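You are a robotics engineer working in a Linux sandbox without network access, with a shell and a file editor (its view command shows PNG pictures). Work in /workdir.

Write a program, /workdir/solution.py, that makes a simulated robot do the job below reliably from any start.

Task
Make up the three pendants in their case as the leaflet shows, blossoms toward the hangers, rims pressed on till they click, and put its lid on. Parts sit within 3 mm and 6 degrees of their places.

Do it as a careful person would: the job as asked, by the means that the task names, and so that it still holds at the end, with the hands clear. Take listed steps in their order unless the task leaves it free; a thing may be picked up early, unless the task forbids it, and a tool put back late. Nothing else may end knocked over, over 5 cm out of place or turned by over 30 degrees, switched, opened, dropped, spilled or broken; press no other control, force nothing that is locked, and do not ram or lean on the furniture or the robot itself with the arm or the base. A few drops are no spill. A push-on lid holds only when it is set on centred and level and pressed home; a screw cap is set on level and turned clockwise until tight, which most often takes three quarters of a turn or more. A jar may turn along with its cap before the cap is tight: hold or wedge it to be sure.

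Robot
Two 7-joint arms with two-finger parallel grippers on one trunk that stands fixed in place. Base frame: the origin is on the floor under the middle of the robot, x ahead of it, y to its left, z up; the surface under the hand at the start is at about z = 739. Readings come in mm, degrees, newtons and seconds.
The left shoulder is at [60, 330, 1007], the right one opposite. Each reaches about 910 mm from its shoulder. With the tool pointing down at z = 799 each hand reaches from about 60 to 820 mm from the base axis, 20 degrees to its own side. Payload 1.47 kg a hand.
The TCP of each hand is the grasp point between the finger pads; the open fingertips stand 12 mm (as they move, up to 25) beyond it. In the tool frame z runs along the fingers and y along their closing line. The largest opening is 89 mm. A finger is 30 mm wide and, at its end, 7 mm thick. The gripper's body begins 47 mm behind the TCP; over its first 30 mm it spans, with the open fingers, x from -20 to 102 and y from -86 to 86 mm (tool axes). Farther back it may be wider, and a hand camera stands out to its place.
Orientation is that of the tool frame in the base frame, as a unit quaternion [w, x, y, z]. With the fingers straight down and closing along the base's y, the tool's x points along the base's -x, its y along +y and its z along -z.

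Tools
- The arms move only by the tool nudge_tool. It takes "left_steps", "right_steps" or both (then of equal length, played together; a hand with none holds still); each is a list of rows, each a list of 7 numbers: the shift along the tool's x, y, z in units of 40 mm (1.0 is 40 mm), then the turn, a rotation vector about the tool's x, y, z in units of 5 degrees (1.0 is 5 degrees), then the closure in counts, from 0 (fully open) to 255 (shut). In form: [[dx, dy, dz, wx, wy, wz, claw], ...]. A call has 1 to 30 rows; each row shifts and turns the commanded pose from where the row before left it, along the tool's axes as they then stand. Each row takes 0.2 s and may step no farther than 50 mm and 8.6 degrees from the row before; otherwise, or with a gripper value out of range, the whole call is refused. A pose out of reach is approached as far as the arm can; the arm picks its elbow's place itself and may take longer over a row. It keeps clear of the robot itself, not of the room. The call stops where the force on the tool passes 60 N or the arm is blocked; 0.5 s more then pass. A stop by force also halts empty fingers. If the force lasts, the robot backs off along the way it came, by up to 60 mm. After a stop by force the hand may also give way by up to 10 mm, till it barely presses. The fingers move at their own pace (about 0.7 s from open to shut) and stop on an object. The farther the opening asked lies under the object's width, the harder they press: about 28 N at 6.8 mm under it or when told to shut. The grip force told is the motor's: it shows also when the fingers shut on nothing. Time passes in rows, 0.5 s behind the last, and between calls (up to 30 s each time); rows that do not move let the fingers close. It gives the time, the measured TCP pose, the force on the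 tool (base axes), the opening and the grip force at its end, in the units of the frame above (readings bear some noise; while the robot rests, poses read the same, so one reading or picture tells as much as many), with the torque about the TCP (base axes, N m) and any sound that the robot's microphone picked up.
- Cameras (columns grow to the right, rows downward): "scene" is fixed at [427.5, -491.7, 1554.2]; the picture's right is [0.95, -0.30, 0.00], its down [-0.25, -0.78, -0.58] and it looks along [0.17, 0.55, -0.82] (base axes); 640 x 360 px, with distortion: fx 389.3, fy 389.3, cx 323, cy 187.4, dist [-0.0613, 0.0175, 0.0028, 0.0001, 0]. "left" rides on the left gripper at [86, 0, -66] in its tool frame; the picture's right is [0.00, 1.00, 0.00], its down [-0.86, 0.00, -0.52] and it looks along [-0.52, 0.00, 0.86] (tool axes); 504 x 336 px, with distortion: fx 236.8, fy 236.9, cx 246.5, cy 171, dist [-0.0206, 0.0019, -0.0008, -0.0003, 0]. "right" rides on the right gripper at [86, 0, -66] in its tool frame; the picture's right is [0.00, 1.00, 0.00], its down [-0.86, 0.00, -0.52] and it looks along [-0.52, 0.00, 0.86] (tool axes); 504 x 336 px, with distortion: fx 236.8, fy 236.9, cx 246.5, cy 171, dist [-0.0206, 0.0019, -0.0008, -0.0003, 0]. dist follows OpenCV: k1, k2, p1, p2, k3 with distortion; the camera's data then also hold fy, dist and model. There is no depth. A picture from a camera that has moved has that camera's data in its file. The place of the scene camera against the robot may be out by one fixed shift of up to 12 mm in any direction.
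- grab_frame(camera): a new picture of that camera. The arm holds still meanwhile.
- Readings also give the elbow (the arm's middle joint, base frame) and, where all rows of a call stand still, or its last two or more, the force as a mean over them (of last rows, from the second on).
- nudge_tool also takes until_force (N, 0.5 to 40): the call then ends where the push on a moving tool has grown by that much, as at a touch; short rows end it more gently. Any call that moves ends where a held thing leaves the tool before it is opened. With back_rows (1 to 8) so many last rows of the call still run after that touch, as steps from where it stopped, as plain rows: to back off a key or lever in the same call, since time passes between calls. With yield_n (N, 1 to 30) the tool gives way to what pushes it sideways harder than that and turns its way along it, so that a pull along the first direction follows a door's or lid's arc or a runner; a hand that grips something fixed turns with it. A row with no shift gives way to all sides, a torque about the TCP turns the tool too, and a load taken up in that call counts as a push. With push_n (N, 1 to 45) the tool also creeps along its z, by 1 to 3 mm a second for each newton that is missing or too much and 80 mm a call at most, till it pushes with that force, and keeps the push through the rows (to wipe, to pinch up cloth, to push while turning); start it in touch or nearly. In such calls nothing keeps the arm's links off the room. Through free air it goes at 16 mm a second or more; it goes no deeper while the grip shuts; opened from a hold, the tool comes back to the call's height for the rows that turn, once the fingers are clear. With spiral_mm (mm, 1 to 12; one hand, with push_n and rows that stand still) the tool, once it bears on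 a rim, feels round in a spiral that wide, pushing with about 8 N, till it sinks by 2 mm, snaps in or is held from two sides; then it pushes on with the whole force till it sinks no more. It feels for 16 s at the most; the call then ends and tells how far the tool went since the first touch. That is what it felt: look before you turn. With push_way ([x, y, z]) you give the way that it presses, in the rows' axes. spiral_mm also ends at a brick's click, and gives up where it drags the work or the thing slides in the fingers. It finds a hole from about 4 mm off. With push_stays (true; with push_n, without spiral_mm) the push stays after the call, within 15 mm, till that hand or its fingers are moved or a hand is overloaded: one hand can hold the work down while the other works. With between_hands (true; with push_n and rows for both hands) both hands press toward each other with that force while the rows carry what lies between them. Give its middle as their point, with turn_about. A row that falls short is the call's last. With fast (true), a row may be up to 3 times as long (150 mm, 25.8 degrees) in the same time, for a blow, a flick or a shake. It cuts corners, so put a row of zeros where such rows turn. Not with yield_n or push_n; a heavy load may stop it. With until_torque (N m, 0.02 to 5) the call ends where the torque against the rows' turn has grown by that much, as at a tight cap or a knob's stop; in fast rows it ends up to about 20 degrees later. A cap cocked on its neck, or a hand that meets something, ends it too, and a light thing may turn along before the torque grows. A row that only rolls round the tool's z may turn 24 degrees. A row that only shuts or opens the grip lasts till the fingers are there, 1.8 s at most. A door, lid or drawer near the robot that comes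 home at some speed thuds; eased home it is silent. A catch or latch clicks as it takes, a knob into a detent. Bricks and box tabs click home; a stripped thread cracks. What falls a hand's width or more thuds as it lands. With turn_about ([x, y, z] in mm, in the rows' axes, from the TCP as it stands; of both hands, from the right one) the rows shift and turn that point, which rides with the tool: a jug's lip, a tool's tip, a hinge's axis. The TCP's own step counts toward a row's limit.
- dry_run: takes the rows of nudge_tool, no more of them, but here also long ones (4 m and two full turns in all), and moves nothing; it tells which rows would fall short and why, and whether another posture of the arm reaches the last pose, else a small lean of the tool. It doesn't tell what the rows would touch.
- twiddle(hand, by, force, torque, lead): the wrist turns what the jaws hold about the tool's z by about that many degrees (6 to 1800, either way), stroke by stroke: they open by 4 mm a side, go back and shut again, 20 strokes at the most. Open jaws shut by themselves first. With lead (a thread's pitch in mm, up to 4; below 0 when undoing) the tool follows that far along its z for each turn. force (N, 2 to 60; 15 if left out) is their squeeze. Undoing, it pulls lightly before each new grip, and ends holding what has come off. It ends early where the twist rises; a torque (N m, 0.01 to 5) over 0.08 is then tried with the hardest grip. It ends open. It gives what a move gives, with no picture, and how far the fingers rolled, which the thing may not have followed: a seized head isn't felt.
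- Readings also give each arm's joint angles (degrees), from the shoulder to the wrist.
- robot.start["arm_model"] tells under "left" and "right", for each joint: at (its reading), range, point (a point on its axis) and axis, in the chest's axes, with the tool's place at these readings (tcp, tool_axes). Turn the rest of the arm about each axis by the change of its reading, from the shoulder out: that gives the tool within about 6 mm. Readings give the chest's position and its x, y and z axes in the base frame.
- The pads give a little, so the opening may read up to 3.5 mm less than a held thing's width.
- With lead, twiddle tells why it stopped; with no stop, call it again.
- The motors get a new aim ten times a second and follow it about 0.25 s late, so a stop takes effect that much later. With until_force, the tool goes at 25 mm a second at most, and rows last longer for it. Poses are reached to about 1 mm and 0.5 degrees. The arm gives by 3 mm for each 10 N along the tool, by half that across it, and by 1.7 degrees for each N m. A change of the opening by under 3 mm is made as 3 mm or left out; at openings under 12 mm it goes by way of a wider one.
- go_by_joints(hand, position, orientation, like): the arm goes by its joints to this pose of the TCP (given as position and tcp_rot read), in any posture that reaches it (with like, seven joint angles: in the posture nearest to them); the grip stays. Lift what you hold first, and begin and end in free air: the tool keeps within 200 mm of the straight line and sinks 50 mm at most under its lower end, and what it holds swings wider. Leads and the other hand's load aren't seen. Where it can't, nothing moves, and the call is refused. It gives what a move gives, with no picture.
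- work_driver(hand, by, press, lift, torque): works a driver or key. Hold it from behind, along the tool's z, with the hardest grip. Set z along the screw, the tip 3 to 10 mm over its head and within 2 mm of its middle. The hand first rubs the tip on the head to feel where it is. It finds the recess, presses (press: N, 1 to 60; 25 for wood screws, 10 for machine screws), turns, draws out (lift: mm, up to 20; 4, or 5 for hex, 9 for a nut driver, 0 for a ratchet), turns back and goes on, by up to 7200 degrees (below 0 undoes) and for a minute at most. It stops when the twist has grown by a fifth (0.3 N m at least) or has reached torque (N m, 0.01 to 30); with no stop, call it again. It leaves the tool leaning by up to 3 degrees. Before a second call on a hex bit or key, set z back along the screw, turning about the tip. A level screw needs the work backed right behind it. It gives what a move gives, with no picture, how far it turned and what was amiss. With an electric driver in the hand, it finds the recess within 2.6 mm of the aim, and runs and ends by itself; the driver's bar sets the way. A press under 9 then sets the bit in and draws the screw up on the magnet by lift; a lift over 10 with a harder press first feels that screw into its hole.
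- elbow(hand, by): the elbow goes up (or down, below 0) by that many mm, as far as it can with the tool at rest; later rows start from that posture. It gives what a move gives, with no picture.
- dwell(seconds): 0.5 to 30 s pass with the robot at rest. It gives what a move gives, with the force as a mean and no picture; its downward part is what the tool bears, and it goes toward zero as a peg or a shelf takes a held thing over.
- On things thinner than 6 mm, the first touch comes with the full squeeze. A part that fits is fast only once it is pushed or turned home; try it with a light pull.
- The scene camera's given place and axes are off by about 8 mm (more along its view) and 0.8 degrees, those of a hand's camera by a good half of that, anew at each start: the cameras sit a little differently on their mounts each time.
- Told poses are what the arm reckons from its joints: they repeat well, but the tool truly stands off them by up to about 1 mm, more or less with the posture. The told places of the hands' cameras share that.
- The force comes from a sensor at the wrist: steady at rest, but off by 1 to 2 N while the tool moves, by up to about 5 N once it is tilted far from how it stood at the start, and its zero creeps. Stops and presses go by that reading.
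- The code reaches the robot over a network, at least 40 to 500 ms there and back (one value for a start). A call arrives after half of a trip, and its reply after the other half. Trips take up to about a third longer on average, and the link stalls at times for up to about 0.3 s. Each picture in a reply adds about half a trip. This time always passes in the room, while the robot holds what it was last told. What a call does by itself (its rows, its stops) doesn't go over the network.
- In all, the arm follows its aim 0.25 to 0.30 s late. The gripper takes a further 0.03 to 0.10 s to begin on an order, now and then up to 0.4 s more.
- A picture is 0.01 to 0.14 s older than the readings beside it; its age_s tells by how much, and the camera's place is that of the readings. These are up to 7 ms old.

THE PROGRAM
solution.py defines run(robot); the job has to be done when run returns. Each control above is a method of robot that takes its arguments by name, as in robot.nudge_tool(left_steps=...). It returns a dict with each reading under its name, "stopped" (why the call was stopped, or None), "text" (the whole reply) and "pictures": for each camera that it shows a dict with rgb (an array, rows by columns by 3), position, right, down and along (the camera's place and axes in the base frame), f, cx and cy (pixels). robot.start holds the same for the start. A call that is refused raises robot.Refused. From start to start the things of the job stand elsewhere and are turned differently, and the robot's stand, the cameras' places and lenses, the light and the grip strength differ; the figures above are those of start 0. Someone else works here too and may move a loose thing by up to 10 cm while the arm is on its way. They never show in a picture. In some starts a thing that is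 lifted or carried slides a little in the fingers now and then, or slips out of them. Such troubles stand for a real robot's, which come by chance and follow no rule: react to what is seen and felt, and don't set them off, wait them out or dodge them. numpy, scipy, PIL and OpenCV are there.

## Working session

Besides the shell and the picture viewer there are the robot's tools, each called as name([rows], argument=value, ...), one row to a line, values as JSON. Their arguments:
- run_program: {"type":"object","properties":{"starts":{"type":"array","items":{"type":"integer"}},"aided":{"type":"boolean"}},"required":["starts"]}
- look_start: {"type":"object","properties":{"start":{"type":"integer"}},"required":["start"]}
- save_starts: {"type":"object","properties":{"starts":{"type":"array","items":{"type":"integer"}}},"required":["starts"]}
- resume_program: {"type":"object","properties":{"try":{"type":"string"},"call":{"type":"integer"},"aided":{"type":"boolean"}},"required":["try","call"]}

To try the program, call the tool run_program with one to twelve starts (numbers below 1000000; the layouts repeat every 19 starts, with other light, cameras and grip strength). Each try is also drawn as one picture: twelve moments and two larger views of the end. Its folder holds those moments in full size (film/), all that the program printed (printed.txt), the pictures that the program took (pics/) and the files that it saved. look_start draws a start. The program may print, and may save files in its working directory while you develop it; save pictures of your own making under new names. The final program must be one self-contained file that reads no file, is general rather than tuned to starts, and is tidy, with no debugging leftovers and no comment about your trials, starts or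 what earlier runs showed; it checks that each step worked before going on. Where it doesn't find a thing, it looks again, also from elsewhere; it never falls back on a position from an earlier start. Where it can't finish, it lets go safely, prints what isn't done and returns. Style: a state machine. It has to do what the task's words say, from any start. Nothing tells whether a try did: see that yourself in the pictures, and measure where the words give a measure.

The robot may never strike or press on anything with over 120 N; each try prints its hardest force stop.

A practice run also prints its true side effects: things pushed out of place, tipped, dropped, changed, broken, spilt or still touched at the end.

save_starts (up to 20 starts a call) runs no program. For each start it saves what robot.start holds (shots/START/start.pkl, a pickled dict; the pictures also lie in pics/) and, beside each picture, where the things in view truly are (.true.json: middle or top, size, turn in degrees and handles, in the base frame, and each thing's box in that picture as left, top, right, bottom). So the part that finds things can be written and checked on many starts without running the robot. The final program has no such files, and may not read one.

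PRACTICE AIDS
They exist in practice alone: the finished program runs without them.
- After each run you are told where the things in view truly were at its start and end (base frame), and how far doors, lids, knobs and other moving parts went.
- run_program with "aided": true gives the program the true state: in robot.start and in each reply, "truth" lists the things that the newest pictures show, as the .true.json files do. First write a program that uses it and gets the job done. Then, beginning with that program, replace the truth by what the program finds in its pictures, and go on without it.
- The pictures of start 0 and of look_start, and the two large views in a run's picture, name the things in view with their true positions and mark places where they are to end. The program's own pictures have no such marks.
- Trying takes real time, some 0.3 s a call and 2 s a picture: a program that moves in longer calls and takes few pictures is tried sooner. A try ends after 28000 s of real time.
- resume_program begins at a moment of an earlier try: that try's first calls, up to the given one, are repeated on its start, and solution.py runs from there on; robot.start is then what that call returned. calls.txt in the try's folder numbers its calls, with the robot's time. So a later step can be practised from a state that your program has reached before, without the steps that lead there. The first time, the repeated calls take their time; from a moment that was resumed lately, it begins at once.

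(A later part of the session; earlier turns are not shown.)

```bash
cd /workdir/dev && ls && cat mk.sh && wc -l p*.py dbg.py && cat p1.py
```

```text
__pycache__
base.py
cal0.pkl
cal1.pkl
dbg.py
e1.py
e2.py
e3.py
e4.py
f1.py
f2.py
f3.py
f4.py
f5.py
f6.py
f7.py
lg.py
mk.sh
mos.py
p1.py
p2.py
p3.py
p4.py
prog.py
q_case0.pkl
q_glass.pkl
q_rim.pkl
q_setting.pkl
sh.py
t1.py
t2.py
t3.py
t4.py
t5.py
t6.py
t7.py
t8.py
t9.py
tab.py
v0.py
v1.py
#!/bin/sh
cd /workdir/dev
cat p1.py p2.py p3.py p4.py > prog.py
if [ "$1" = final ]; then cp prog.py ../solution.py; else cat prog.py dbg.py $1 > ../solution.py; fi
python -m py_compile prog.py && echo built
   593 p1.py
   154 p2.py
   280 p3.py
   337 p4.py
  1364 prog.py
    79 dbg.py
  2807 total
"""Make up three pendants in their case and put the lid on.

The hand cameras survey the table and are calibrated on the case. Then, in the
leaflet's order, each part is looked at, picked, measured in the fingers,
lowered into its place by feel and checked; rims and lid are pressed home.
Lengths are in mm, angles in degrees, forces in N, poses in the base frame.
"""
import enum
from dataclasses import dataclass
from functools import cached_property

import cv2
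import numpy as np
from scipy.optimize import least_squares, linear_sum_assignment
from scipy.spatial import cKDTree
from scipy.spatial.transform import Rotation


# ------------------------------------------------------------------ geometry

DOWN = np.diag([-1.0, 1.0, -1.0])


def rotation(x=0.0, y=0.0, z=0.0):
    """The rotation matrix of a rotation vector."""
    return cv2.Rodrigues(np.radians([x, y, z]).astype(float))[0]


def rotation_vector(matrix):
    return Rotation.from_matrix(matrix).as_rotvec(degrees=True)


def wrap(angle, period=360.0):
    return (angle + period / 2) % period - period / 2


def length(vector):
    return np.linalg.norm(vector, axis=-1)


def best(scored):
    """Of tuples that begin with a score, the one with the highest."""
    return max(scored, key=lambda entry: entry[0])


def grid(xs, ys):
    """All pairs (x, y), in an array of len(ys) x len(xs) x 2."""
    return np.stack(np.meshgrid(xs, ys), -1).astype(float)


def at_height(xy, z):
    xy = np.asarray(xy, float)
    return np.concatenate([xy, np.broadcast_to(z, xy.shape[:-1])[..., None]], -1)


class Pose:
    """A position p and an orientation R."""

    def __init__(self, p=(0, 0, 0), R=np.eye(3)):
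        self.p, self.R = np.array(p, float), R

    @staticmethod
    def level(p, yaw):
        return Pose(p, rotation(z=yaw))

    @staticmethod
    def tool(p, yaw, pitch=0.0, lean=0.0):
        """Fingers down. At yaw 0 the camera is on the robot's side. Pitch swings the
        fingers toward the camera's side, lean along their closing line."""
        return Pose(p, rotation(z=yaw) @ rotation(x=lean) @ rotation(y=pitch) @ DOWN)

    def __matmul__(self, other):
        return Pose(self.p + self.R @ other.p, self.R @ other.R)

    def __call__(self, points):
        return np.asarray(points, float) @ self.R.T + self.p

    @property
    def inverse(self):
        return Pose(-self.R.T @ self.p, self.R.T)

    @property
    def yaw(self):
        return np.degrees(np.arctan2(-self.R[0, 1], self.R[1, 1]))

    @property
    def tilt(self):
        return np.degrees(np.arccos(min(1.0, abs(self.R[2, 2]))))

    def moved(self, shift):
        return Pose(self.p + shift, self.R)

    def raised(self, dz):
        return self.moved([0, 0, dz])

    def at_z(self, z):
        return self.raised(z - self.p[2])

    def turned(self, angle):
        """Turned about its own z axis."""
        return Pose(self.p, self.R @ rotation(z=angle))


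@dataclass(frozen=True)
class Outline:
    """An ellipse or, with a corner radius, a rounded rectangle; a, b are half sizes."""
    a: float
    b: float
    corner: float = None

    def grown(self, d):
        return Outline(self.a + d, self.b + d, self.corner and max(self.corner + d, 0.5))

    def sample(self, spacing=1.5):
        """Points along the outline and their outward normals."""
        a, b, r = self.a, self.b, self.corner

        def steps(span):
            n = max(1, round(span / spacing))
            return (np.arange(n) + 0.5) / n
        if r is None:
            t = steps((a + b) * np.pi / 4) * np.pi / 2
            points = np.c_[a * np.cos(t), b * np.sin(t)]
            normals = np.c_[b * np.cos(t), a * np.sin(t)]
        else:
            u, v, t = steps(a - r), steps(b - r), steps(r * np.pi / 2) * np.pi / 2
            arc = np.c_[np.cos(t), np.sin(t)]
            points = np.r_[np.c_[a + 0 * v, v * (b - r)], arc * r + [a - r, b - r],
                           np.c_[u * (a - r), b + 0 * u]]
            normals = np.r_[np.c_[1 + 0 * v, 0 * v], arc, np.c_[0 * u, 1 + 0 * u]]
        mirrors = [(1, 1), (-1, 1), (-1, -1), (1, -1)]
        normals = normals / length(normals)[:, None]
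        return np.vstack([points * m for m in mirrors]), np.vstack([normals * m for m in mirrors])

    def distance(self, xy):
        """About how far points lie outside the outline (below 0: inside)."""
        if self.corner is None:
            return length(xy) * (1 - 1 / np.maximum(length(xy / [self.a, self.b]), 1e-6))
        q = np.abs(xy) - [self.a - self.corner, self.b - self.corner]
        return length(np.maximum(q, 0)) + np.minimum(q.max(-1), 0) - self.corner

    def width(self, angle):
        """The width between two pads that close along this direction."""
        way = np.array([np.cos(np.radians(angle)), np.sin(np.radians(angle))])
        return 2 * (self.sample(0.5)[0] @ way).max()

    def prism(self, bottom, top):
        points = self.sample(4.0)[0]
        return np.r_[at_height(points, bottom), at_height(points, top)]


# ---------------------------------------------------------- the things' shapes
# Proportions of the kit. Its actual size is measured on the case. A thing's
# origin is the middle of its underside; +y is the way to hanger and blossom.

SHAPES = {"oval": Outline(15.2, 20.85), "round": Outline(17.85, 17.85),
          "square": Outline(16.1, 16.1, 5.0)}
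SYMMETRY = {"oval": 180, "round": 0, "square": 90}
POCKETS = {"oval": (-67.0, -5.72), "round": (0.0, -5.72), "square": (67.0, -5.72)}
MAT_BORDER = 6.58
PLINTH, PLINTH_TOP = Outline(109.8, 45.65, 3.0), 14.5
FELT, FELT_TOP = Outline(102.1, 37.9, 3.0), 21.1
LID, LID_TOP, LID_WALL = Outline(108.76, 44.5, 1.5), 28.2, 5.4
KNOB, KNOB_BOTTOM, KNOB_TOP = Outline(8.45, 8.45), 37.0, 46.2
EYE, EYE_HOLE, EYE_OFFSET, EYE_TOP = Outline(5.56, 5.56), Outline(2.9, 2.9), 6.85, 2.6
BORDER = {"setting": 2.0, "glass": 0.08, "rim": 4.1}
WALL_TOP = {"setting": 8.1, "glass": 7.6, "rim": 8.3}
DOME_RISE = 3.8
SETTING_FLOOR = 3.5
FENCE_TOP = 3.0
# The flower, in parts of the glass's half sizes: the blossom's x, y and radius;
# each leaf's x, y, half length and lean.
BLOSSOM = (0.0, 0.31, 0.48)
LEAVES = ((-0.235, -0.315, 0.28, -25), (0.3, -0.37, 0.28, 25),
          (-0.17, -0.65, 0.18, -15), (0.22, -0.685, 0.18, 20))

NEAR, FAR, ALL = 1, -1, 0


def edge_row(outline, z, side, spacing=1.5, centre=(0, 0), keep=None, brighter=0):
    """Samples of an edge, as rows of point, outward normal, side and polarity.

    side tells where the edge shows: on the side NEAR the camera, the FAR one or ALL round.
    brighter is 1 if the outside is the brighter side, -1 if the inside is, 0 if unknown.
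    """
    points, normals = outline.sample(spacing)
    if keep:
        chosen = keep(points, normals)
        points, normals = points[chosen], normals[chosen]
    ones = np.ones(len(points))
    return np.c_[points + centre, z * ones, normals, 0 * ones, side * ones, brighter * ones]


def straight(points, normals):
    return np.abs(normals).max(1) > 0.999


def clear_of_fence(shape):
    """Selects the stretches of a pocket's outline on which no fence stands."""
    def keep(points, normals):
        angle = np.degrees(np.arctan2(points[:, 1] / shape.b, np.abs(points[:, 0]) / shape.a))
        return (np.abs(angle) < 27) | ((angle > 70) & (angle < 80))
    return keep


def case_edges():
    rows = [edge_row(shape.grown(MAT_BORDER), FELT_TOP, ALL, 2.0, POCKETS[name],
                     clear_of_fence(shape), brighter=-1) for name, shape in SHAPES.items()]
    return np.vstack(rows + [edge_row(FELT, FELT_TOP - 0.4, FAR, 4.0, keep=straight),
                             edge_row(PLINTH, PLINTH_TOP, FAR, 4.0, keep=straight)])


def lid_edges(on_table=True):
    inner = LID.grown(-LID_WALL)
    rows = [edge_row(LID, 0.0, NEAR, 3.0, keep=straight),
            edge_row(LID.grown(-0.2), LID_TOP, FAR, 3.0, keep=straight),
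            edge_row(inner, LID_TOP - 0.2, NEAR, 3.0, keep=straight),
            edge_row(KNOB, KNOB_TOP - 0.2, FAR), edge_row(KNOB, KNOB_BOTTOM, NEAR)]
    if on_table:
        rows.append(edge_row(inner.grown(0.15), 0.0, FAR, 3.0, keep=straight))
    return np.vstack(rows)


def eye_edges(shape):
    centre = (0, shape.b + BORDER["setting"] + EYE_OFFSET)

    def free(points, normals):
        return normals[:, 1] > -0.6
    return np.vstack([edge_row(EYE, 0.1, NEAR, 1.0, centre, free),
                      edge_row(EYE, EYE_TOP, FAR, 1.0, centre, free),
                      edge_row(EYE_HOLE, EYE_TOP - 0.6, ALL, 1.0, centre)])


def part_edges(kind, shape, seated=False):
    """The edges of a part, without a setting's eye; seated: without the hidden foot."""
    outer, top = shape.grown(BORDER[kind]), WALL_TOP[kind]
    foot = [] if seated else [edge_row(outer, 0.1, NEAR)]
    if kind == "glass":
        return np.vstack(foot + [edge_row(outer, top, ALL, brighter=-1)])
    if kind == "setting":
        return np.vstack(foot + [edge_row(outer.grown(-0.15), top + 0.3, FAR),
                                 edge_row(outer.grown(-0.9), top - 1.0, ALL),
                                 edge_row(outer.grown(-0.9), 3.2, FAR)])
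    return np.vstack(foot + [edge_row(outer.grown(-0.2), top - 0.15, FAR),
                             edge_row(outer.grown(-5.23), top + 0.15, NEAR),
                             edge_row(outer.grown(-4.4), 4.16, FAR)])


def scaled(edges, scale):
    return edges * np.r_[scale, scale, scale, np.ones(5)]


def fingertip(opening):
    """How far the fingertips stand beyond the TCP at this opening."""
    return np.interp(opening, [0, 19, 33, 40, 47, 54, 68, 89],
                     [24.4, 25.0, 24.3, 23.8, 23.1, 21.9, 18.8, 11.8])


def finger_boxes(opening):
    """The corners of boxes that enclose the two fingers, in the tool frame."""
    y, z = opening / 2, fingertip(opening)
    spans = [(16, y - 0.3, y + 7.5, z - 45, z + 0.5), (16, y, y + 14, z - 50, z - 16),
             (14, y, y + 40, z - 62, z - 42)]
    return [np.array([[a, sign * b, c] for a in (-x, x) for b in (y0, y1) for c in (z0, z1)])
            for x, y0, y1, z0, z1 in spans for sign in (1, -1)]


# -------------------------------------------------------------------- vision

def lookup(image, uv, method=cv2.INTER_LINEAR):
    if not uv.size:
        return np.zeros(uv.shape[:-1] + image.shape[2:], np.float32)
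    uv = uv.astype(np.float32)
    return cv2.remap(image, uv[..., 0], uv[..., 1], method)


def blur(image, sigma):
    return cv2.GaussianBlur(image, (0, 0), sigma)


def gradients(image):
    smooth = blur(image, 0.5)
    return cv2.Scharr(smooth, -1, 1, 0) / 32, cv2.Scharr(smooth, -1, 0, 1) / 32


def edge_field(image, valid):
    """Sharp edges as (cos, sin) of twice their direction, and their strength (0 to 1)."""
    gx, gy = (g - blur(g, 2.5) for g in gradients(image))
    xx, yy, xy = (blur(product.sum(2), 0.7) for product in (gx * gx, gy * gy, gx * gy))
    total = cv2.dilate(xx + yy, np.ones((3, 3))) + 2 * np.median((xx + yy)[valid]) + 0.3
    return np.dstack([xx - yy, 2 * xy, xx + yy]) / total[..., None]


class View:
    """A hand camera's picture.

    tool is the TCP's pose at that moment. mount is the camera's shift and turn from its
    told place; all views of a camera share this array, and the calibration fills it in.
    """

    def __init__(self, picture, tool, opening, mount):
        self.picture, self.tool, self.opening, self.mount = picture, tool, opening, mount
        self.told = self.told_pose(picture)
        self.rgb = np.asarray(picture["rgb"], np.float32)

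    @staticmethod
    def told_pose(picture):
        u, _, v = np.linalg.svd(np.array([picture[k] for k in ("right", "down", "along")], float).T)
        return Pose(picture["position"], u @ v)

    @property
    def camera(self):
        return self.told @ Pose(self.mount[:3], rotation(*self.mount[3:]))

    @cached_property
    def gradient(self):
        return gradients(self.rgb)

    @cached_property
    def brightness(self):
        return blur(self.rgb.mean(2), 2.5) + 15

    @cached_property
    def edges(self):
        return edge_field(self.rgb, self.free() > 0)

    def project(self, points):
        lens, local = self.picture, self.camera.inverse(points)
        depth = np.maximum(local[..., 2], 1.0)
        x, y = local[..., 0] / depth, local[..., 1] / depth
        k1, k2, p1, p2, k3 = lens.get("dist", (0,) * 5)
        r = np.minimum(x * x + y * y, 4.0)
        gain = 1 + r * (k1 + r * (k2 + r * k3))
        u = x * gain + 2 * p1 * x * y + p2 * (r + 2 * np.minimum(x * x, 4.0))
        v = y * gain + 2 * p2 * x * y + p1 * (r + 2 * np.minimum(y * y, 4.0))
        return np.stack([lens["cx"] + lens["f"] * u, lens["cy"] + lens.get("fy", lens["f"]) * v], -1)

    def free(self, hidden_by=(), margin=2):
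        """A mask of the pixels that neither the fingers nor the given convex bodies cover."""
        covered = np.zeros(self.rgb.shape[:2], np.uint8)
        for body in [self.tool(box) for box in finger_boxes(self.opening)] + list(hidden_by):
            corners = np.clip(self.project(body), -3000, 3000).round().astype(np.int32)
            cv2.fillConvexPoly(covered, cv2.convexHull(corners), 1)
        covered[[0, 1, -2, -1]] = covered[:, [0, 1, -2, -1]] = 1
        return 1.0 - cv2.dilate(covered, np.ones((2 * margin + 1,) * 2, np.uint8)).astype(np.float32)

    def visible(self, edges, pose, free):
        """The edge samples in sight: rows, points, pixels, pixel normals, d pixel / d point."""
        points, normals = pose(edges[:, :3]), edges[:, 3:6] @ pose.R.T
        to_camera = self.camera.p - points
        facing = (to_camera * normals).sum(1) / length(to_camera)
        uv = self.project(points)
        seen = (edges[:, 6] == ALL) | (edges[:, 6] * facing > 0.03)
        seen &= lookup(free, uv[None], cv2.INTER_NEAREST)[0] > 0
        points, normals, uv = points[seen], normals[seen], uv[seen]
        slope = (self.project(points[:, None] + 0.1 * np.eye(3)) - uv[:, None]) / 0.1
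        along = np.einsum("nk,nkj->nj", np.cross(pose.R[:, 2], normals), slope)
        across = along[:, ::-1] * [-1, 1] / (length(along)[:, None] + 1e-9)
        across *= np.sign(np.einsum("nk,nkj,nj->n", normals, slope, across))[:, None]
        return edges[seen], points, uv, across, slope

    def marks(self, edges, pose, free, reach):
        """Find the picture's edge near each sample in sight, up to twice reach away (pixels).

        Gives points, pixels, pixel normals, d offset / d point, offsets and weights.
        """
        seen, points, uv, across, slope = self.visible(edges, pose, free)
        pull = np.einsum("nkj,nj->nk", slope, across)
        steps = np.arange(-2 * reach - 1, 2 * reach + 1.01, 0.5)
        line = uv[:, None] + steps[:, None] * across[:, None]
        rise = sum(lookup(g, line, cv2.INTER_CUBIC) * across[:, k, None, None]
                   for k, g in enumerate(self.gradient))
        strength = np.sqrt((rise ** 2).mean(2)) * (seen[:, 7:] * rise.sum(2) >= 0)
        weight = strength / (strength + 0.08 * lookup(self.brightness, uv[:, None]) + 1e-6)
        before, here, after = strength[:, :-2], strength[:, 1:-1], strength[:, 2:]
        weight, steps = weight[:, 1:-1] * ((here > before) & (here >= after)), steps[1:-1]
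        peak = np.arange(len(uv)), (weight * np.exp(-0.5 * (steps / reach) ** 2)).argmax(1)
        bend = np.minimum(before[peak] - 2 * here[peak] + after[peak], -1e-6)
        offset = steps[peak[1]] + np.clip((before - after)[peak] / bend, -1, 1) / 4
        return points, uv, across, pull, offset, weight[peak]

    def plan(self, points, steepest=58.0):
        """The picture laid out on a grid of points, and how far each point can be trusted."""
        uv, ray = self.project(points), points - self.camera.p
        upright = -ray[..., 2] / length(ray)
        trust = lookup(self.free(margin=7), uv, cv2.INTER_NEAREST)
        trust *= np.clip((upright - np.cos(np.radians(steepest))) * 5, 0, 1)
        uv = np.clip(uv, 0, np.array(self.rgb.shape[1::-1]) - 1)
        return lookup(self.rgb, uv), trust.astype(np.float32)


def agreement(edges, pose, views, shifts=np.zeros((1, 2)), masks=None):
    """How well the pictures' edges follow the model (up to 1), for each level shift of it."""
    total, count = np.zeros(len(shifts)), 0.1 * len(edges)
    for view, free in zip(views, masks or [view.free() for view in views]):
        _, points, uv, across, slope = view.visible(edges, pose, free)
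        camera = view.camera
        farther = 1 + np.outer(shifts @ camera.R[:2, 2], 1 / camera.inverse(points)[:, 2])
        moves = np.tensordot(shifts, slope[:, :2], (1, 1)) / np.maximum(farther, 0.2)[..., None]
        found = lookup(view.edges, uv + moves)
        x, y = across.T
        total += found[..., 0] @ (x * x - y * y) + found[..., 1] @ (2 * x * y)
        count += len(uv)
    return total / count


def search(edges, pose, views, radius, step, turns=(0,), hidden_by=()):
    """The best agreement, with its pose, among shifts and turns of a pose."""
    line = np.arange(-radius, radius + step / 2, step)
    shifts, masks = grid(line, line).reshape(-1, 2), [view.free(hidden_by) for view in views]
    scores = np.array([agreement(edges, pose.turned(t), views, shifts, masks) for t in turns])
    i, j = np.unravel_index(scores.argmax(), scores.shape)
    return scores[i, j], pose.turned(turns[i]).moved(at_height(shifts[j], 0))


def fit(edges, pose, views, slack, reaches=(2, 1.5, 1, 1), hidden_by=()):
    """Fit a model to the pictures' edges; gives the agreement and the pose.

    slack tells how far the pose may be out: level shift, height, tilt, yaw.
    """
    spread = np.array(slack, float)[[0, 0, 1, 2, 2, 3]] + 1e-3
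    masks, total = [view.free(hidden_by) for view in views], np.zeros(6)
    for reach in reaches:
        marks = [view.marks(edges, pose, free, reach) for view, free in zip(views, masks)]
        points, _, _, pull, offset, weight = (np.concatenate(column) for column in zip(*marks))
        J, step = np.c_[pull, np.radians(np.cross(points - pose.p, pull))], np.zeros(6)
        for tolerance in np.array([1.0, 0.6, 0.4, 0.3, 0.3]) * reach:
            w = 4 * weight ** 2 / (1 + ((offset - J @ step) / tolerance) ** 2) / reach ** 2
            step = np.linalg.solve(J.T @ (J * w[:, None]) + np.diag(spread ** -2.0),
                                   J.T @ (w * offset) - total / spread ** 2)
        total += step
        pose = Pose(pose.p + step[:3], rotation(*step[3:]) @ pose.R)
    return agreement(edges, pose, views, masks=masks)[0], pose


def sight_case(pose, view, radius):
    """The case in the picture of a camera that is not yet calibrated."""
    edges, ray = case_edges(), pose.p - view.camera.p
    found = [search(edges[::2], pose.moved(ray * k), [view], radius, 2.0, (-3, 0, 3))
             for k in np.arange(-0.12, 0.13, 0.03)]
    return best(fit(edges, pose, [view], (10, 15, 1.5, 5), (4, 3, 2, 1.5, 1, 1))
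                for _, pose in sorted(found, key=lambda entry: entry[0])[-3:])


def calibrate(series):
    """Fill in the cameras' mounts from a series of (view, pose of the case in it) for each.

    Gives the table's height, the kit's scale and the largest error that is left (pixels).
    """
    marks = [[] for _ in series]
    for rows, sightings in zip(marks, series):
        for view, pose in sightings:
            points, uv, across, _, offset, weight = view.marks(case_edges(), pose, view.free(), 1)
            rows.append((view, pose.inverse(points), uv + across * offset[:, None], across, weight))

    def errors(x):
        found = []
        for rows, own in zip(marks, x[2:].reshape(-1, 9)):
            case = Pose.level([*own[6:8], x[0]], own[8])
            for view, points, uv, across, weight in rows:
                view.mount[:] = own[:6]
                found.append(weight * ((view.project(case(points * x[1])) - uv) * across).sum(1))
        return found

    def residuals(x):
        mounts = x[2:].reshape(-1, 9)[:, :6] / [5, 5, 8, 0.6, 0.6, 0.6]
        return np.concatenate(errors(x) + [0.3 * mounts.ravel()])
    last = [sightings[-1] for sightings in series]
    first = np.concatenate([[last[0][1].p[2], 1.0]]
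                           + [np.r_[view.mount, pose.p[:2], pose.yaw] for view, pose in last])
    x = least_squares(residuals, first, loss="soft_l1", f_scale=0.2, x_scale="jac").x
    return x[0], x[1], max(np.percentile(np.abs(error), 70) for error in errors(x))


def read_flower(shape, pose, scale, views, period):
    """Read a glass's flower: how well it shows (up to 1) and the turn that aligns the pose with it."""
    line = np.arange(-21, 21.1, 0.5)
    xy = grid(line, line)
    radius = length(xy) / np.maximum(length(xy) - shape.distance(xy), 1.0)
    dome = at_height(xy, WALL_TOP["glass"] + DOME_RISE * np.clip(1 - radius ** 2, 0, 1))
    leaf, bloom, seen = (np.zeros(radius.shape, np.float32) for _ in range(3))
    for view in views:
        uv = view.project(pose(dome * scale))
        free = lookup(view.free(), uv, cv2.INTER_NEAREST) * (radius < 0.88)
        border = (free > 0) & (radius > 0.7)
        if border.sum() > 100:
            tint = np.log(lookup(view.rgb, uv) + 8)
            tint -= tint.mean(2, keepdims=True)
            tint -= np.median(tint[border], 0)
            green = np.minimum(tint[..., 1] - tint[..., 0], tint[..., 1] - tint[..., 2])
            leaf += free * np.clip(green / 0.25, 0, 1)
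            bloom += free * np.clip(length(tint) / 0.2 - 0.7, 0, 1) * (green < 0)
            seen += free
    leaf, bloom = leaf / np.maximum(seen, 1), bloom / np.maximum(seen, 1)
    size, unit = np.array([shape.a, shape.b]), xy[length(xy) < 5] / 5
    disc = (unit * BLOSSOM[2] + BLOSSOM[:2]) * size
    blades = np.vstack([(unit * [half, half / 3]) @ rotation(z=lean).T[:2, :2] + (x, y)
                        for x, y, half, lean in LEAVES]) * size
    turns = np.arange(0, 360, period or 0.5)
    spin = np.array([rotation(z=t)[:2, :2] for t in turns])

    def cover(image, spots):
        return lookup(image, (np.einsum("tij,nj->tni", spin, spots) - line[0]) * 2).mean(1)
    leaves, blossom = cover(leaf, blades), cover(bloom, disc)
    i = (leaves + blossom).argmax()
    return min(2 * leaves[i], 1.0) * min(1.5 * blossom[i], 1.0), turns[i]


def read_eye(shape, pose, scale, views, period):
    """Find a setting's eye: how well it shows and the turn that aligns the pose with it."""
    edges, masks = scaled(eye_edges(shape), scale), [view.free() for view in views]
    shifts = grid([-0.7, 0, 0.7], [-0.7, 0, 0.7]).reshape(-1, 2)
    turns = np.arange(0, 360, period or 3)
    scores = [agreement(edges, pose.turned(t), views, shifts, masks).max() for t in turns]
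    return max(scores), turns[np.argmax(scores)]


class TableMap:
    """Pictures laid out on the table's plane, one cell to the millimetre."""
    XS, YS = np.arange(220.0, 940.0), np.arange(-620.0, 560.0)

    def __init__(self, views, z):
        self.views, self.z = views, z

    def cells(self, height, step=1):
        return at_height(grid(self.XS[::step], self.YS[::step]), self.z + height)

    def peaks(self, score, step, least, apart):
        """The places where a map of scores peaks, best first."""
        size = int(apart / step) | 1
        rows, columns = np.nonzero((score == cv2.dilate(score, np.ones((size, size)))) & (score > least))
        order = np.argsort(-score[rows, columns])
        return [(r, c, np.array([self.XS[c * step], self.YS[r * step], self.z]))
                for r, c in zip(rows[order], columns[order])]

    def rings(self, height=6.0):
        """The places around which the edges run in a ring of a part's size."""
        xy = grid(np.arange(-27, 28), np.arange(-27, 28))
        band = (length(xy) > 14) & (length(xy) < 24.5)
        angle = 2 * np.arctan2(xy[..., 1], xy[..., 0])
        kernels = [(f(angle) * band / band.sum()).astype(np.float32) for f in (np.cos, np.sin)]
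        total, weight = 0.0, 0.3
        for view in self.views:
            image, trust = view.plan(self.cells(height))
            if trust.any():
                edges = edge_field(image, trust > 0) * trust[..., None]
                total = total + sum(cv2.filter2D(edges[..., k], -1, kernels[k]) for k in (0, 1))
                weight = weight + cv2.blur(trust, (41, 41))
        return [place for _, _, place in self.peaks(blur(total / weight, 1.5), 1, 0.04, 41)]

    def frames(self, feature, pattern, height, span):
        """Poses at which a large pattern best matches a feature of the pictures' colours."""
        step = 4
        total, weight = 0.0, 1e-3
        for view in self.views:
            image, trust = view.plan(self.cells(height, step), 62.0)
            if trust.any():
                value = feature(np.log(image + 10))
                total, weight = total + (value - np.median(value[trust > 0])) * trust, weight + trust
        image = (total / weight).astype(np.float32)
        xy = at_height(grid(np.arange(-34, 35), np.arange(-34, 35)) * step, 0)
        yaws = np.arange(0, span, 5)
        scores = []
        for yaw in yaws:
            kernel = pattern((xy @ rotation(z=yaw))[..., :2]).astype(np.float32)
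            kernel /= np.where(kernel > 0, kernel[kernel > 0].sum(), -kernel[kernel < 0].sum())
            scores.append(cv2.filter2D(image, -1, kernel, borderType=cv2.BORDER_CONSTANT))
        scores = np.array(scores)
        return [Pose.level(place, yaws[scores[:, r, c].argmax()])
                for r, c, place in self.peaks(scores.max(0), step, 0.03, 100)[:4]]

    def cases(self):
        """Where green felt with three gaps shows."""
        def pattern(xy):
            gaps = np.min([SHAPES[n].distance(xy - POCKETS[n]) for n in SHAPES], 0) < MAT_BORDER
            return np.where((FELT.distance(xy) < 0) & ~gaps, 1, -1) * (FELT.distance(xy) < 16)
        return self.frames(lambda c: c[..., 1] - c[..., 0] + 0.3 * (c[..., 2] - c[..., 1]),
                           pattern, FELT_TOP, 360)

    def lids(self):
        """Where a dark, not green frame of the lid's size shows."""
        def pattern(xy):
            out = np.abs(LID.distance(xy) + LID_WALL / 2)
            return 1.0 * (out < 5) - 1.0 * ((out > 16) & (out < 28))
        return self.frames(lambda c: 0.5 * c[..., 0] - 1.5 * c[..., 1], pattern, LID_TOP / 2, 180)

    def clutter(self, step=4):
        """The cells where all views see sharp edges or which none sees: anything but bare table."""
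        cells, least = self.cells(0.0, step), np.inf
        for view in self.views:
            busy = lookup(cv2.dilate(blur(view.edges[..., 2], 2.0), np.ones((7, 7))), view.project(cells))
            least = np.minimum(least, np.where(view.plan(cells, 62.0)[1] > 0, busy, np.inf))
        return cells[least > 0.4][:, :2]
```

```bash
cd /workdir/dev && cat p2.py p3.py
```

```text
# ---------------------------------------------------------------------- arms

class Setback(Exception):
    """A step did not go as expected."""


class Arm:
    """One arm with its gripper and camera.

    Rows are steps from the commanded pose, which is not told: aim is its estimate.
    """
    WRIST_BACK, WRIST_OFFSET, SPAN = 247.0, 76.0, 634.0
    FULLY_OPEN = 88.8

    def __init__(self, robot, name, readings):
        self.robot, self.name, self.readings = robot, name, readings
        self.side = 1 if name == "left" else -1
        self.shoulder = np.add(readings["chest position"], readings["arm_model"][name]["point"][0])
        self.mount = np.zeros(6)
        self.claw = self.counts(self.opening)
        self.aim = self.pose

    @property
    def pose(self):
        w, x, y, z = self.readings[self.name + "_tcp_rot"]
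        return Pose(self.readings[self.name + "_position"], Rotation.from_quat([x, y, z, w]).as_matrix())

    @property
    def opening(self):
        return self.readings[self.name + "_grip_width"]

    @property
    def joints(self):
        return np.array(self.readings[self.name + "_joint angles"])

    def counts(self, opening):
        return int(np.clip(round(255 * (1 - opening / self.FULLY_OPEN)), 0, 255))

    def bearing(self, point):
        x, y = point[:2] - self.shoulder[:2]
        return np.degrees(np.arctan2(y, x))

    def outward(self, point):
        """The yaw at which the wrist is in the middle of its range: camera away from the shoulder."""
        return self.bearing(point) + 180

    def roll(self, pose):
        return wrap(pose.yaw - self.outward(pose([0, 0, -self.WRIST_BACK])))

    def overreach(self, pose):
        """How much too far from the shoulder a pose lies (below 0: in reach)."""
        x, y, z = pose.inverse(self.shoulder)
        return np.hypot(z + self.WRIST_BACK, np.hypot(x, y) - self.WRIST_OFFSET) - self.SPAN

    def in_reach(self, pose):
        """The pose, drawn toward the shoulder as far as needed."""
        inward = rotation(z=self.bearing(pose.p)) @ [-1, 0, 0]
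        for _ in range(3):
            pose = pose.moved(inward * max(self.overreach(pose), 0))
        return pose

    def line(self, start, end, step):
        """Poses along a straight line, on which the wrist turns the way round that its range allows."""
        turn = wrap(end.yaw - start.yaw)
        swing = wrap(self.bearing(end.p) - self.bearing(start.p)) + self.roll(end) - self.roll(start)
        turn += 360 * round((swing - turn) / 360)
        first, last = (rotation_vector(rotation(z=-p.yaw) @ p.R @ DOWN) for p in (start, end))
        count = int(max(length(end.p - start.p) / step, np.hypot(turn, length(last - first)) / 7)) + 1
        return [Pose(start.p + k * (end.p - start.p),
                     rotation(z=start.yaw + k * turn) @ rotation(*first + k * (last - first)) @ DOWN)
                for k in np.arange(1, count + 1) / count]

    def play(self, poses, **options):
        """One call along the poses. Gives why it was stopped, or None."""
        steps = [a.inverse @ b for a, b in zip([self.aim] + poses, poses)]
        rows = [[*(s.p / 40).tolist(), *(rotation_vector(s.R) / 5).tolist(), self.claw] for s in steps]
        self.readings.update(self.robot.nudge_tool(**{self.name + "_steps": rows}, **options))
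        stopped, pose = self.readings["stopped"], self.pose
        aim = poses[-1].at_z(pose.p[2]) if stopped or options else poses[-1]
        shift, turn = pose.p - aim.p, rotation_vector(pose.R @ aim.R.T)
        share = 0.25 if length(shift) < 1.5 and length(turn) < 0.7 else 1.0
        self.aim = Pose(aim.p + share * shift, rotation(*share * turn) @ aim.R)
        return stopped

    def move(self, *goals, step=40.0):
        """Through free air, by way of the goals."""
        poses = []
        for start, end in zip((self.aim,) + goals, goals):
            poses += self.line(start, end, step)
        poses += poses[-1:] * 2
        while poses:
            stretch, poses = poses[:30], poses[30:]
            stopped = self.play(stretch)
            miss = self.aim.inverse @ stretch[-1]
            if stopped or length(miss.p) > 8 or length(rotation_vector(miss.R)) > 4:
                raise Setback(f"the {self.name} arm did not get there ({stopped or 'fell short'})")
            if poses:
                poses = self.line(self.aim, poses[0], step) + poses[1:]

    def swing(self, goal):
        """By the joints, into the plain elbow-up posture. For an empty hand high over the table."""
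        x, y, z = goal([0, 0, -self.WRIST_BACK]) - self.shoulder
        bend = np.clip(np.hypot(np.hypot(x, y) - self.WRIST_OFFSET, z) / 650, 0, 1)
        like = [-self.side * self.bearing(goal.p), 60 * bend - 20, 0, 190 - 130 * bend, 0, 50,
                self.side * self.roll(goal)]
        self.readings.update(self.robot.go_by_joints(
            hand=self.name, position=goal.p.tolist(), like=[float(angle) for angle in like],
            orientation=np.roll(Rotation.from_matrix(goal.R).as_quat(), 1).tolist()))
        self.aim = self.pose
        if length(self.aim.p - goal.p) > 10:
            raise Setback(f"the {self.name} arm did not swing there")

    def settle(self, goal, tolerance=0.35):
        """Work off the level error that the joints' coarse steps leave."""
        for _ in range(3):
            error = at_height((goal.p - self.pose.p)[:2], 0)
            if length(error) < tolerance:
                return
            self.play([self.aim.moved(error * 0.7)] * 2)

    def grip(self, opening):
        self.claw = self.counts(opening)
        self.play([self.aim] * 2)

    def touch(self, lowest, force=4.0):
        """Sink until the push has grown by force, to this height at the most. Tells if it touched."""
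        count = int(np.clip(self.aim.p[2] - lowest + 1, 1, 30))
        heights = np.linspace(self.aim.p[2], lowest, count + 1)[1:]
        return bool(self.play([self.aim.at_z(z) for z in heights], until_force=force))

    def push(self, force, rows=6, **options):
        """Press straight down; gives what was heard."""
        way = (self.aim.R.T @ [0, 0, -1]).tolist()
        self.play([self.aim] * rows, push_n=force, push_way=way, **options)
        return self.readings["text"]

    def look(self):
        picture = self.robot.grab_frame(camera=self.name)["pictures"][self.name]
        return View(picture, self.pose, self.opening, self.mount)


def hand_points(opening):
    """Points on the fingers, the camera and the gripper's body, in the tool frame."""
    y, z = opening / 2, fingertip(opening)
    finger = [(y, z), (y + 7, z), (y + 8, z - 12), (y + 14, z - 24), (y + 22, z - 42), (y + 42, z - 60)]
    return np.array([[x, sign * b, c] for x in (-15, -5, 5, 15) for sign in (1, -1) for b, c in finger]
                    + [[x, b, -47] for x in (72, 102) for b in (-17, 17)]
                    + [[x, b, -85] for x in (-55, 40) for b in (-55, 0, 55)], float)


def lowest_tip(tool, opening):
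    return tool(hand_points(opening)[:48])[:, 2].min()


# ----------------------------------------------------------------- the table

@dataclass
class Thing:
    """A part or the lid. pose is None while it is not known where it lies."""
    kind: str
    form: str = ""
    pose: Pose = None
    done: bool = False

    def __str__(self):
        return f"{self.form} {self.kind}".strip()

    @property
    def outline(self):
        return LID if self.kind == "lid" else SHAPES[self.form].grown(BORDER[self.kind])

    @property
    def handle(self):
        """The outline that the fingers take."""
        return KNOB if self.kind == "lid" else self.outline

    @property
    def top(self):
        return {"lid": LID_TOP, "glass": WALL_TOP["glass"] + DOME_RISE}.get(self.kind, 8.6)

    @property
    def period(self):
        """The turn after which its outline is the same again; 0 if it always is."""
        return SYMMETRY.get(self.form, 180)

    def edges(self, seated=False):
        if self.kind == "lid":
            return lid_edges(not seated)
        own = part_edges(self.kind, SHAPES[self.form], seated)
        return np.vstack([own, eye_edges(SHAPES[self.form])]) if self.kind == "setting" else own


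class Table:
    """What is known of the table and the things on it."""
    SEAT = {"setting": FELT_TOP, "glass": FELT_TOP + SETTING_FLOOR, "rim": FELT_TOP + 3.9,
            "lid": PLINTH_TOP}

    def __init__(self, z):
        self.z, self.scale, self.case, self.clutter = z, 1.0, None, None
        self.lid = Thing("lid")
        self.parts = [Thing(kind, form) for kind in ("setting", "glass", "rim") for form in SHAPES]
        self.things = self.parts + [self.lid]

    def seat(self, thing):
        x, y = POCKETS.get(thing.form, (0, 0))
        return self.case @ Pose(np.array([x, y, self.SEAT[thing.kind]]) * self.scale)

    def edges(self, thing, seated=False):
        return scaled(thing.edges(seated), self.scale)

    def body(self, thing, pose):
        """Points whose hull encloses the thing."""
        return pose(thing.outline.grown(0.5).prism(0, thing.top) * self.scale)

    def placed_bodies(self):
        return [self.body(part, self.seat(part)) for part in self.parts if part.done]

    def gap(self, points, pose, outline, top=-np.inf):
        """How far points are clear of an upright solid."""
        local = pose.inverse(points) / self.scale
        return np.maximum(outline.distance(local[..., :2]), local[..., 2] - top) * self.scale

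    def solids(self, without=()):
        """Pose, outline and height of everything known that stands on the table."""
        found = [] if "case" in without else [(self.case, PLINTH, FELT_TOP + 15)]
        for thing in self.things:
            if thing.pose and not thing.done and not any(thing is other for other in without):
                found.append((thing.pose, thing.outline, thing.top))
                if thing.kind == "lid":
                    found.append((thing.pose, KNOB.grown(4), KNOB_TOP))
                elif thing.kind == "setting":
                    eye = Pose([0, (thing.outline.b + EYE_OFFSET) * self.scale, 0])
                    found.append((thing.pose @ eye, EYE, EYE_TOP))
        return found

    def ground(self, place):
        """The height on which a thing would lie at this place."""
        for pose, outline, top in ((self.case, FELT, FELT_TOP), (self.lid.pose, LID, LID_TOP)):
            if pose and self.gap(place, pose, outline, np.inf) < 0:
                return self.z + top * self.scale
        return self.z

    def risk(self, points, without=()):
        """A cost for points that come near a known thing or low over unknown ones."""
        cost = sum(max(7 - self.gap(points, *solid).min(), 0) ** 2 / 4 for solid in self.solids(without))
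        low = points[points[:, 2] < self.z + 108]
        if len(low):
            cost += np.clip(1 - self.clutter.query(low[:, :2])[0] / 16, 0, 1).max() * 12
        return cost

    def note_clutter(self, cells):
        cells = at_height(cells, self.z)
        gaps = np.min([self.gap(cells, pose, outline, np.inf) - top / 2
                       for pose, outline, top in self.solids()], 0)
        self.clutter = cKDTree(cells[gaps > 14, :2])

    def nearest_views(self, views, point, count=3):
        seeing = [view for view in views if view.plan(point[None, None], 60.0)[1][0, 0] > 0]
        return sorted(seeing, key=lambda view: length(view.camera.p - point))[:count]

    def read_marks(self, thing, pose, views, hidden_by=()):
        """How well a part's flower or eye shows, and its pose turned to suit."""
        if thing.kind in ("rim", "lid"):
            return 0.0, pose
        read = read_flower if thing.kind == "glass" else read_eye
        score, turn = read(SHAPES[thing.form], pose, self.scale, views, thing.period)
        return score, pose.turned(turn)

    def identify(self, place, views, radius):
        """For each part, how well it explains what lies at a place, and its pose if so."""
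        found, shown = [], {"setting": 0.0, "glass": 0.0}
        for part in self.parts:
            edges = scaled(part_edges(part.kind, SHAPES[part.form]), self.scale)
            _, pose = search(edges, Pose(place), views, radius, 0.8, np.arange(0, part.period or 1, 8))
            score, pose = fit(edges, pose, views, (3, 0.3, 0, 10 if part.period else 0), (1.5, 1, 1))
            found.append((score, pose))
        for kind in shown:
            i = max((i for i, part in enumerate(self.parts) if part.kind == kind), key=lambda i: found[i][0])
            shown[kind], pose = self.read_marks(self.parts[i], found[i][1], views)
            found[i] = found[i][0], pose
        flower, eye = np.clip(shown["glass"] / 0.4, 0, 1), np.clip(shown["setting"] / 0.15 - 0.8, 0, 1)
        trust = {"glass": 0.3 + 0.7 * flower, "setting": (0.8 + 0.3 * eye) * (1 - 0.5 * flower),
                 "rim": (1.2 - 0.4 * eye) * (1 - 0.5 * flower)}
        return [(score * trust[part.kind], pose) for part, (score, pose) in zip(self.parts, found)]

    def find_case(self, views):
        """Tells whether the case was found in a survey's views."""
        found = [(0.0, None)]
        for pose in TableMap(views, self.z).cases():
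            outline = pose(FELT.prism(FELT_TOP, FELT_TOP))[None]
            view = max(views, key=lambda v: v.plan(outline, 62.0)[1].sum())
            found += [sight_case(pose.turned(turn), view, 12) for turn in (0, 180)]
        score, pose = best(found)
        if score > 0.35:
            self.case = Pose.level([*pose.p[:2], self.z], pose.yaw)
        return score > 0.35

    def find_things(self, views):
        """Find the lid and the loose parts in a survey's views."""
        chart, found = TableMap(views, self.z), [(0.25, None)]
        for pose in chart.lids():
            near = self.nearest_views(views, pose.p)
            if near and (length(pose.p - self.case.p) > 60 or all(part.done for part in self.parts)):
                edges = self.edges(self.lid)
                _, pose = search(edges, pose, near, 12, 1.5, np.arange(-5, 5.1, 1))
                found.append(fit(edges, pose, near, (5, 0.5, 0, 3)))
        self.lid.pose = best(found)[1]
        loose = [i for i, part in enumerate(self.parts) if not part.done]
        taken = [self.seat(part).p for part in self.parts if part.done]
        readings = []
        for place in chart.rings()[:len(loose) + 9 if loose else 0]:
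            place = at_height(place[:2], self.ground(place))
            near = self.nearest_views(views, place)
            if near and all(length(place - p) > 25 for p in taken):
                readings.append(self.identify(place, near, 6.4))
        for i in loose:
            self.parts[i].pose = None
        scores = np.array([[reading[i][0] for i in loose] for reading in readings])
        for row, column in zip(*linear_sum_assignment(-scores.reshape(len(readings), len(loose)))):
            if scores[row, column] > 0.25:
                self.parts[loose[column]].pose = readings[row][loose[column]][1]
        self.note_clutter(chart.clutter())


# ------------------------------------------------------------------ planning

@dataclass
class Plan:
    """grip is the tool's pose in the thing's frame; the thing goes to its seat, turned
    by turn, or, if spot is given, first to that pose on the table."""
    arm: Arm
    grip: Pose
    width: float
    turn: float = 0.0
    spot: Pose = None


class Planner:
    """Chooses the arm and the grip."""
    TIP_HEIGHT = 3.2
    SPARE_OPENING = 9.0

    def __init__(self, table, arms):
        self.table, self.arms = table, arms

    def clearance(self, thing, grip):
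        """How high over the thing's underside the fingers' lowest corner is to stand."""
        if thing.kind == "lid":
            return LID_TOP * self.table.scale + 2.5
        return self.TIP_HEIGHT if grip.tilt < 8 else 0.8

    def grips(self, thing, tilted):
        """Ways to hold a thing: a cost, the tool's pose in its frame, and the width between the pads."""
        if thing.kind == "setting":
            yaws = [side + off for side in (90, 270) for off in ((0,) if thing.period else (0, -20, 20))]
        else:
            yaws = range(90, 450, {"oval": 90 if tilted else 180, "square": 90}.get(thing.form, 15))
        pitches = (0, -10, 10, -18, 18, 25, 32, 39, 45) if tilted else (0,)
        leans = (0, -3, 3, -6, 6) if tilted and thing.period and thing.kind != "lid" else (0,)
        for yaw in yaws:
            width = thing.handle.width(yaw + 90) * self.table.scale
            for pitch in pitches:
                for lean in leans:
                    grip = Pose.tool([0, 0, 0], yaw, pitch, lean)
                    edge = np.interp(abs(pitch), [0, 10, 25, 45], [0, 6, 11.5, 15])
                    middle = grip([-np.sign(pitch) * edge, 0, fingertip(width)])
                    lift = self.clearance(thing, grip) - lowest_tip(grip, width)
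                    awkward = yaw % 180 != 90 and (thing.form == "oval" or thing.kind == "setting")
                    yield (abs(pitch) / 8 + abs(lean) + 2 * awkward,
                           grip.moved(at_height(-middle[:2], lift)), width)

    def cost(self, arm, tool, width, without):
        """What speaks against standing at this pose with the fingers around a thing."""
        overreach, roll = max(arm.overreach(tool), arm.overreach(tool.raised(50))), abs(arm.roll(tool))
        if overreach > 0 or roll > 160:
            return np.inf
        points = tool(hand_points(width + self.SPARE_OPENING))
        low = max(self.table.z + 25 - points[48:, 2].min(), 0)
        return (max(overreach + 30, 0) / 10 + roll / 100 + max(roll - 120, 0) / 8 + low
                + self.table.risk(points, without))

    def picks(self, thing, pose, tilted):
        for price, grip, width in self.grips(thing, tilted):
            for arm in self.arms:
                cost = price + self.cost(arm, pose @ grip, width, [thing])
                if cost < np.inf:
                    yield cost, Plan(arm, grip, width)

    def direct(self, thing, pose):
        """The cheapest way from this pose straight to the seat, with its cost."""
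        turns = range(0, 360, thing.period or 30) if thing.kind in ("rim", "lid") else [0]
        seat, found = self.table.seat(thing), [(-np.inf, None)]
        for cost, plan in sorted(self.picks(thing, pose, thing.kind == "lid"), key=lambda p: p[0]):
            if cost < -best(found)[0]:
                found += [(-cost - self.cost(plan.arm, seat.turned(t) @ plan.grip, plan.width, [thing, "case"]),
                           Plan(plan.arm, plan.grip, plan.width, t)) for t in turns]
        score, plan = best(found)
        return -score, plan

    def free_spots(self, thing):
        """Places on the bare table, the roomiest and handiest first."""
        table = self.table
        spots = at_height(grid(np.arange(380, 660, 20), np.arange(-240, 241, 20)), table.z).reshape(-1, 3)
        room = np.min([table.gap(spots, pose, outline, np.inf) for pose, outline, _ in table.solids([thing])]
                      + [table.clutter.query(spots[:, :2])[0] + 10], 0) - thing.outline.a
        far = np.max([length(spots - arm.shoulder) for arm in self.arms], 0)
        merit = np.minimum(room, 45) - np.maximum(far - 690, 0) / 4 - length(spots - thing.pose.p) / 100
        return spots[np.argsort(-merit)[:4]]

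    def fetch(self, thing):
        """The cheapest way to a spot on the table from which the thing can go to its seat."""
        cost, plan = min(self.picks(thing, thing.pose, True), key=lambda p: p[0], default=(np.inf, None))
        found = [(-np.inf, None)]
        for place in self.free_spots(thing) if plan else ():
            for roll in (0, -35, 35, -70, 70, -105, 105):
                spot = Pose.level(place, plan.arm.outward(place) + roll - plan.grip.yaw)
                more = self.cost(plan.arm, spot @ plan.grip, plan.width, [thing])
                if cost + more < -best(found)[0]:
                    found.append((-cost - more - self.direct(thing, spot)[0],
                                  Plan(plan.arm, plan.grip, plan.width, spot=spot)))
        score, plan = best(found)
        return -score, plan

    def choose(self, thing):
        cost, plan = self.direct(thing, thing.pose)
        if cost > 20:
            other_cost, other = self.fetch(thing)
            if other_cost + 12 < cost:
                plan = other
        if plan is None:
            raise Setback(f"the {thing} is out of reach")
        return plan
```

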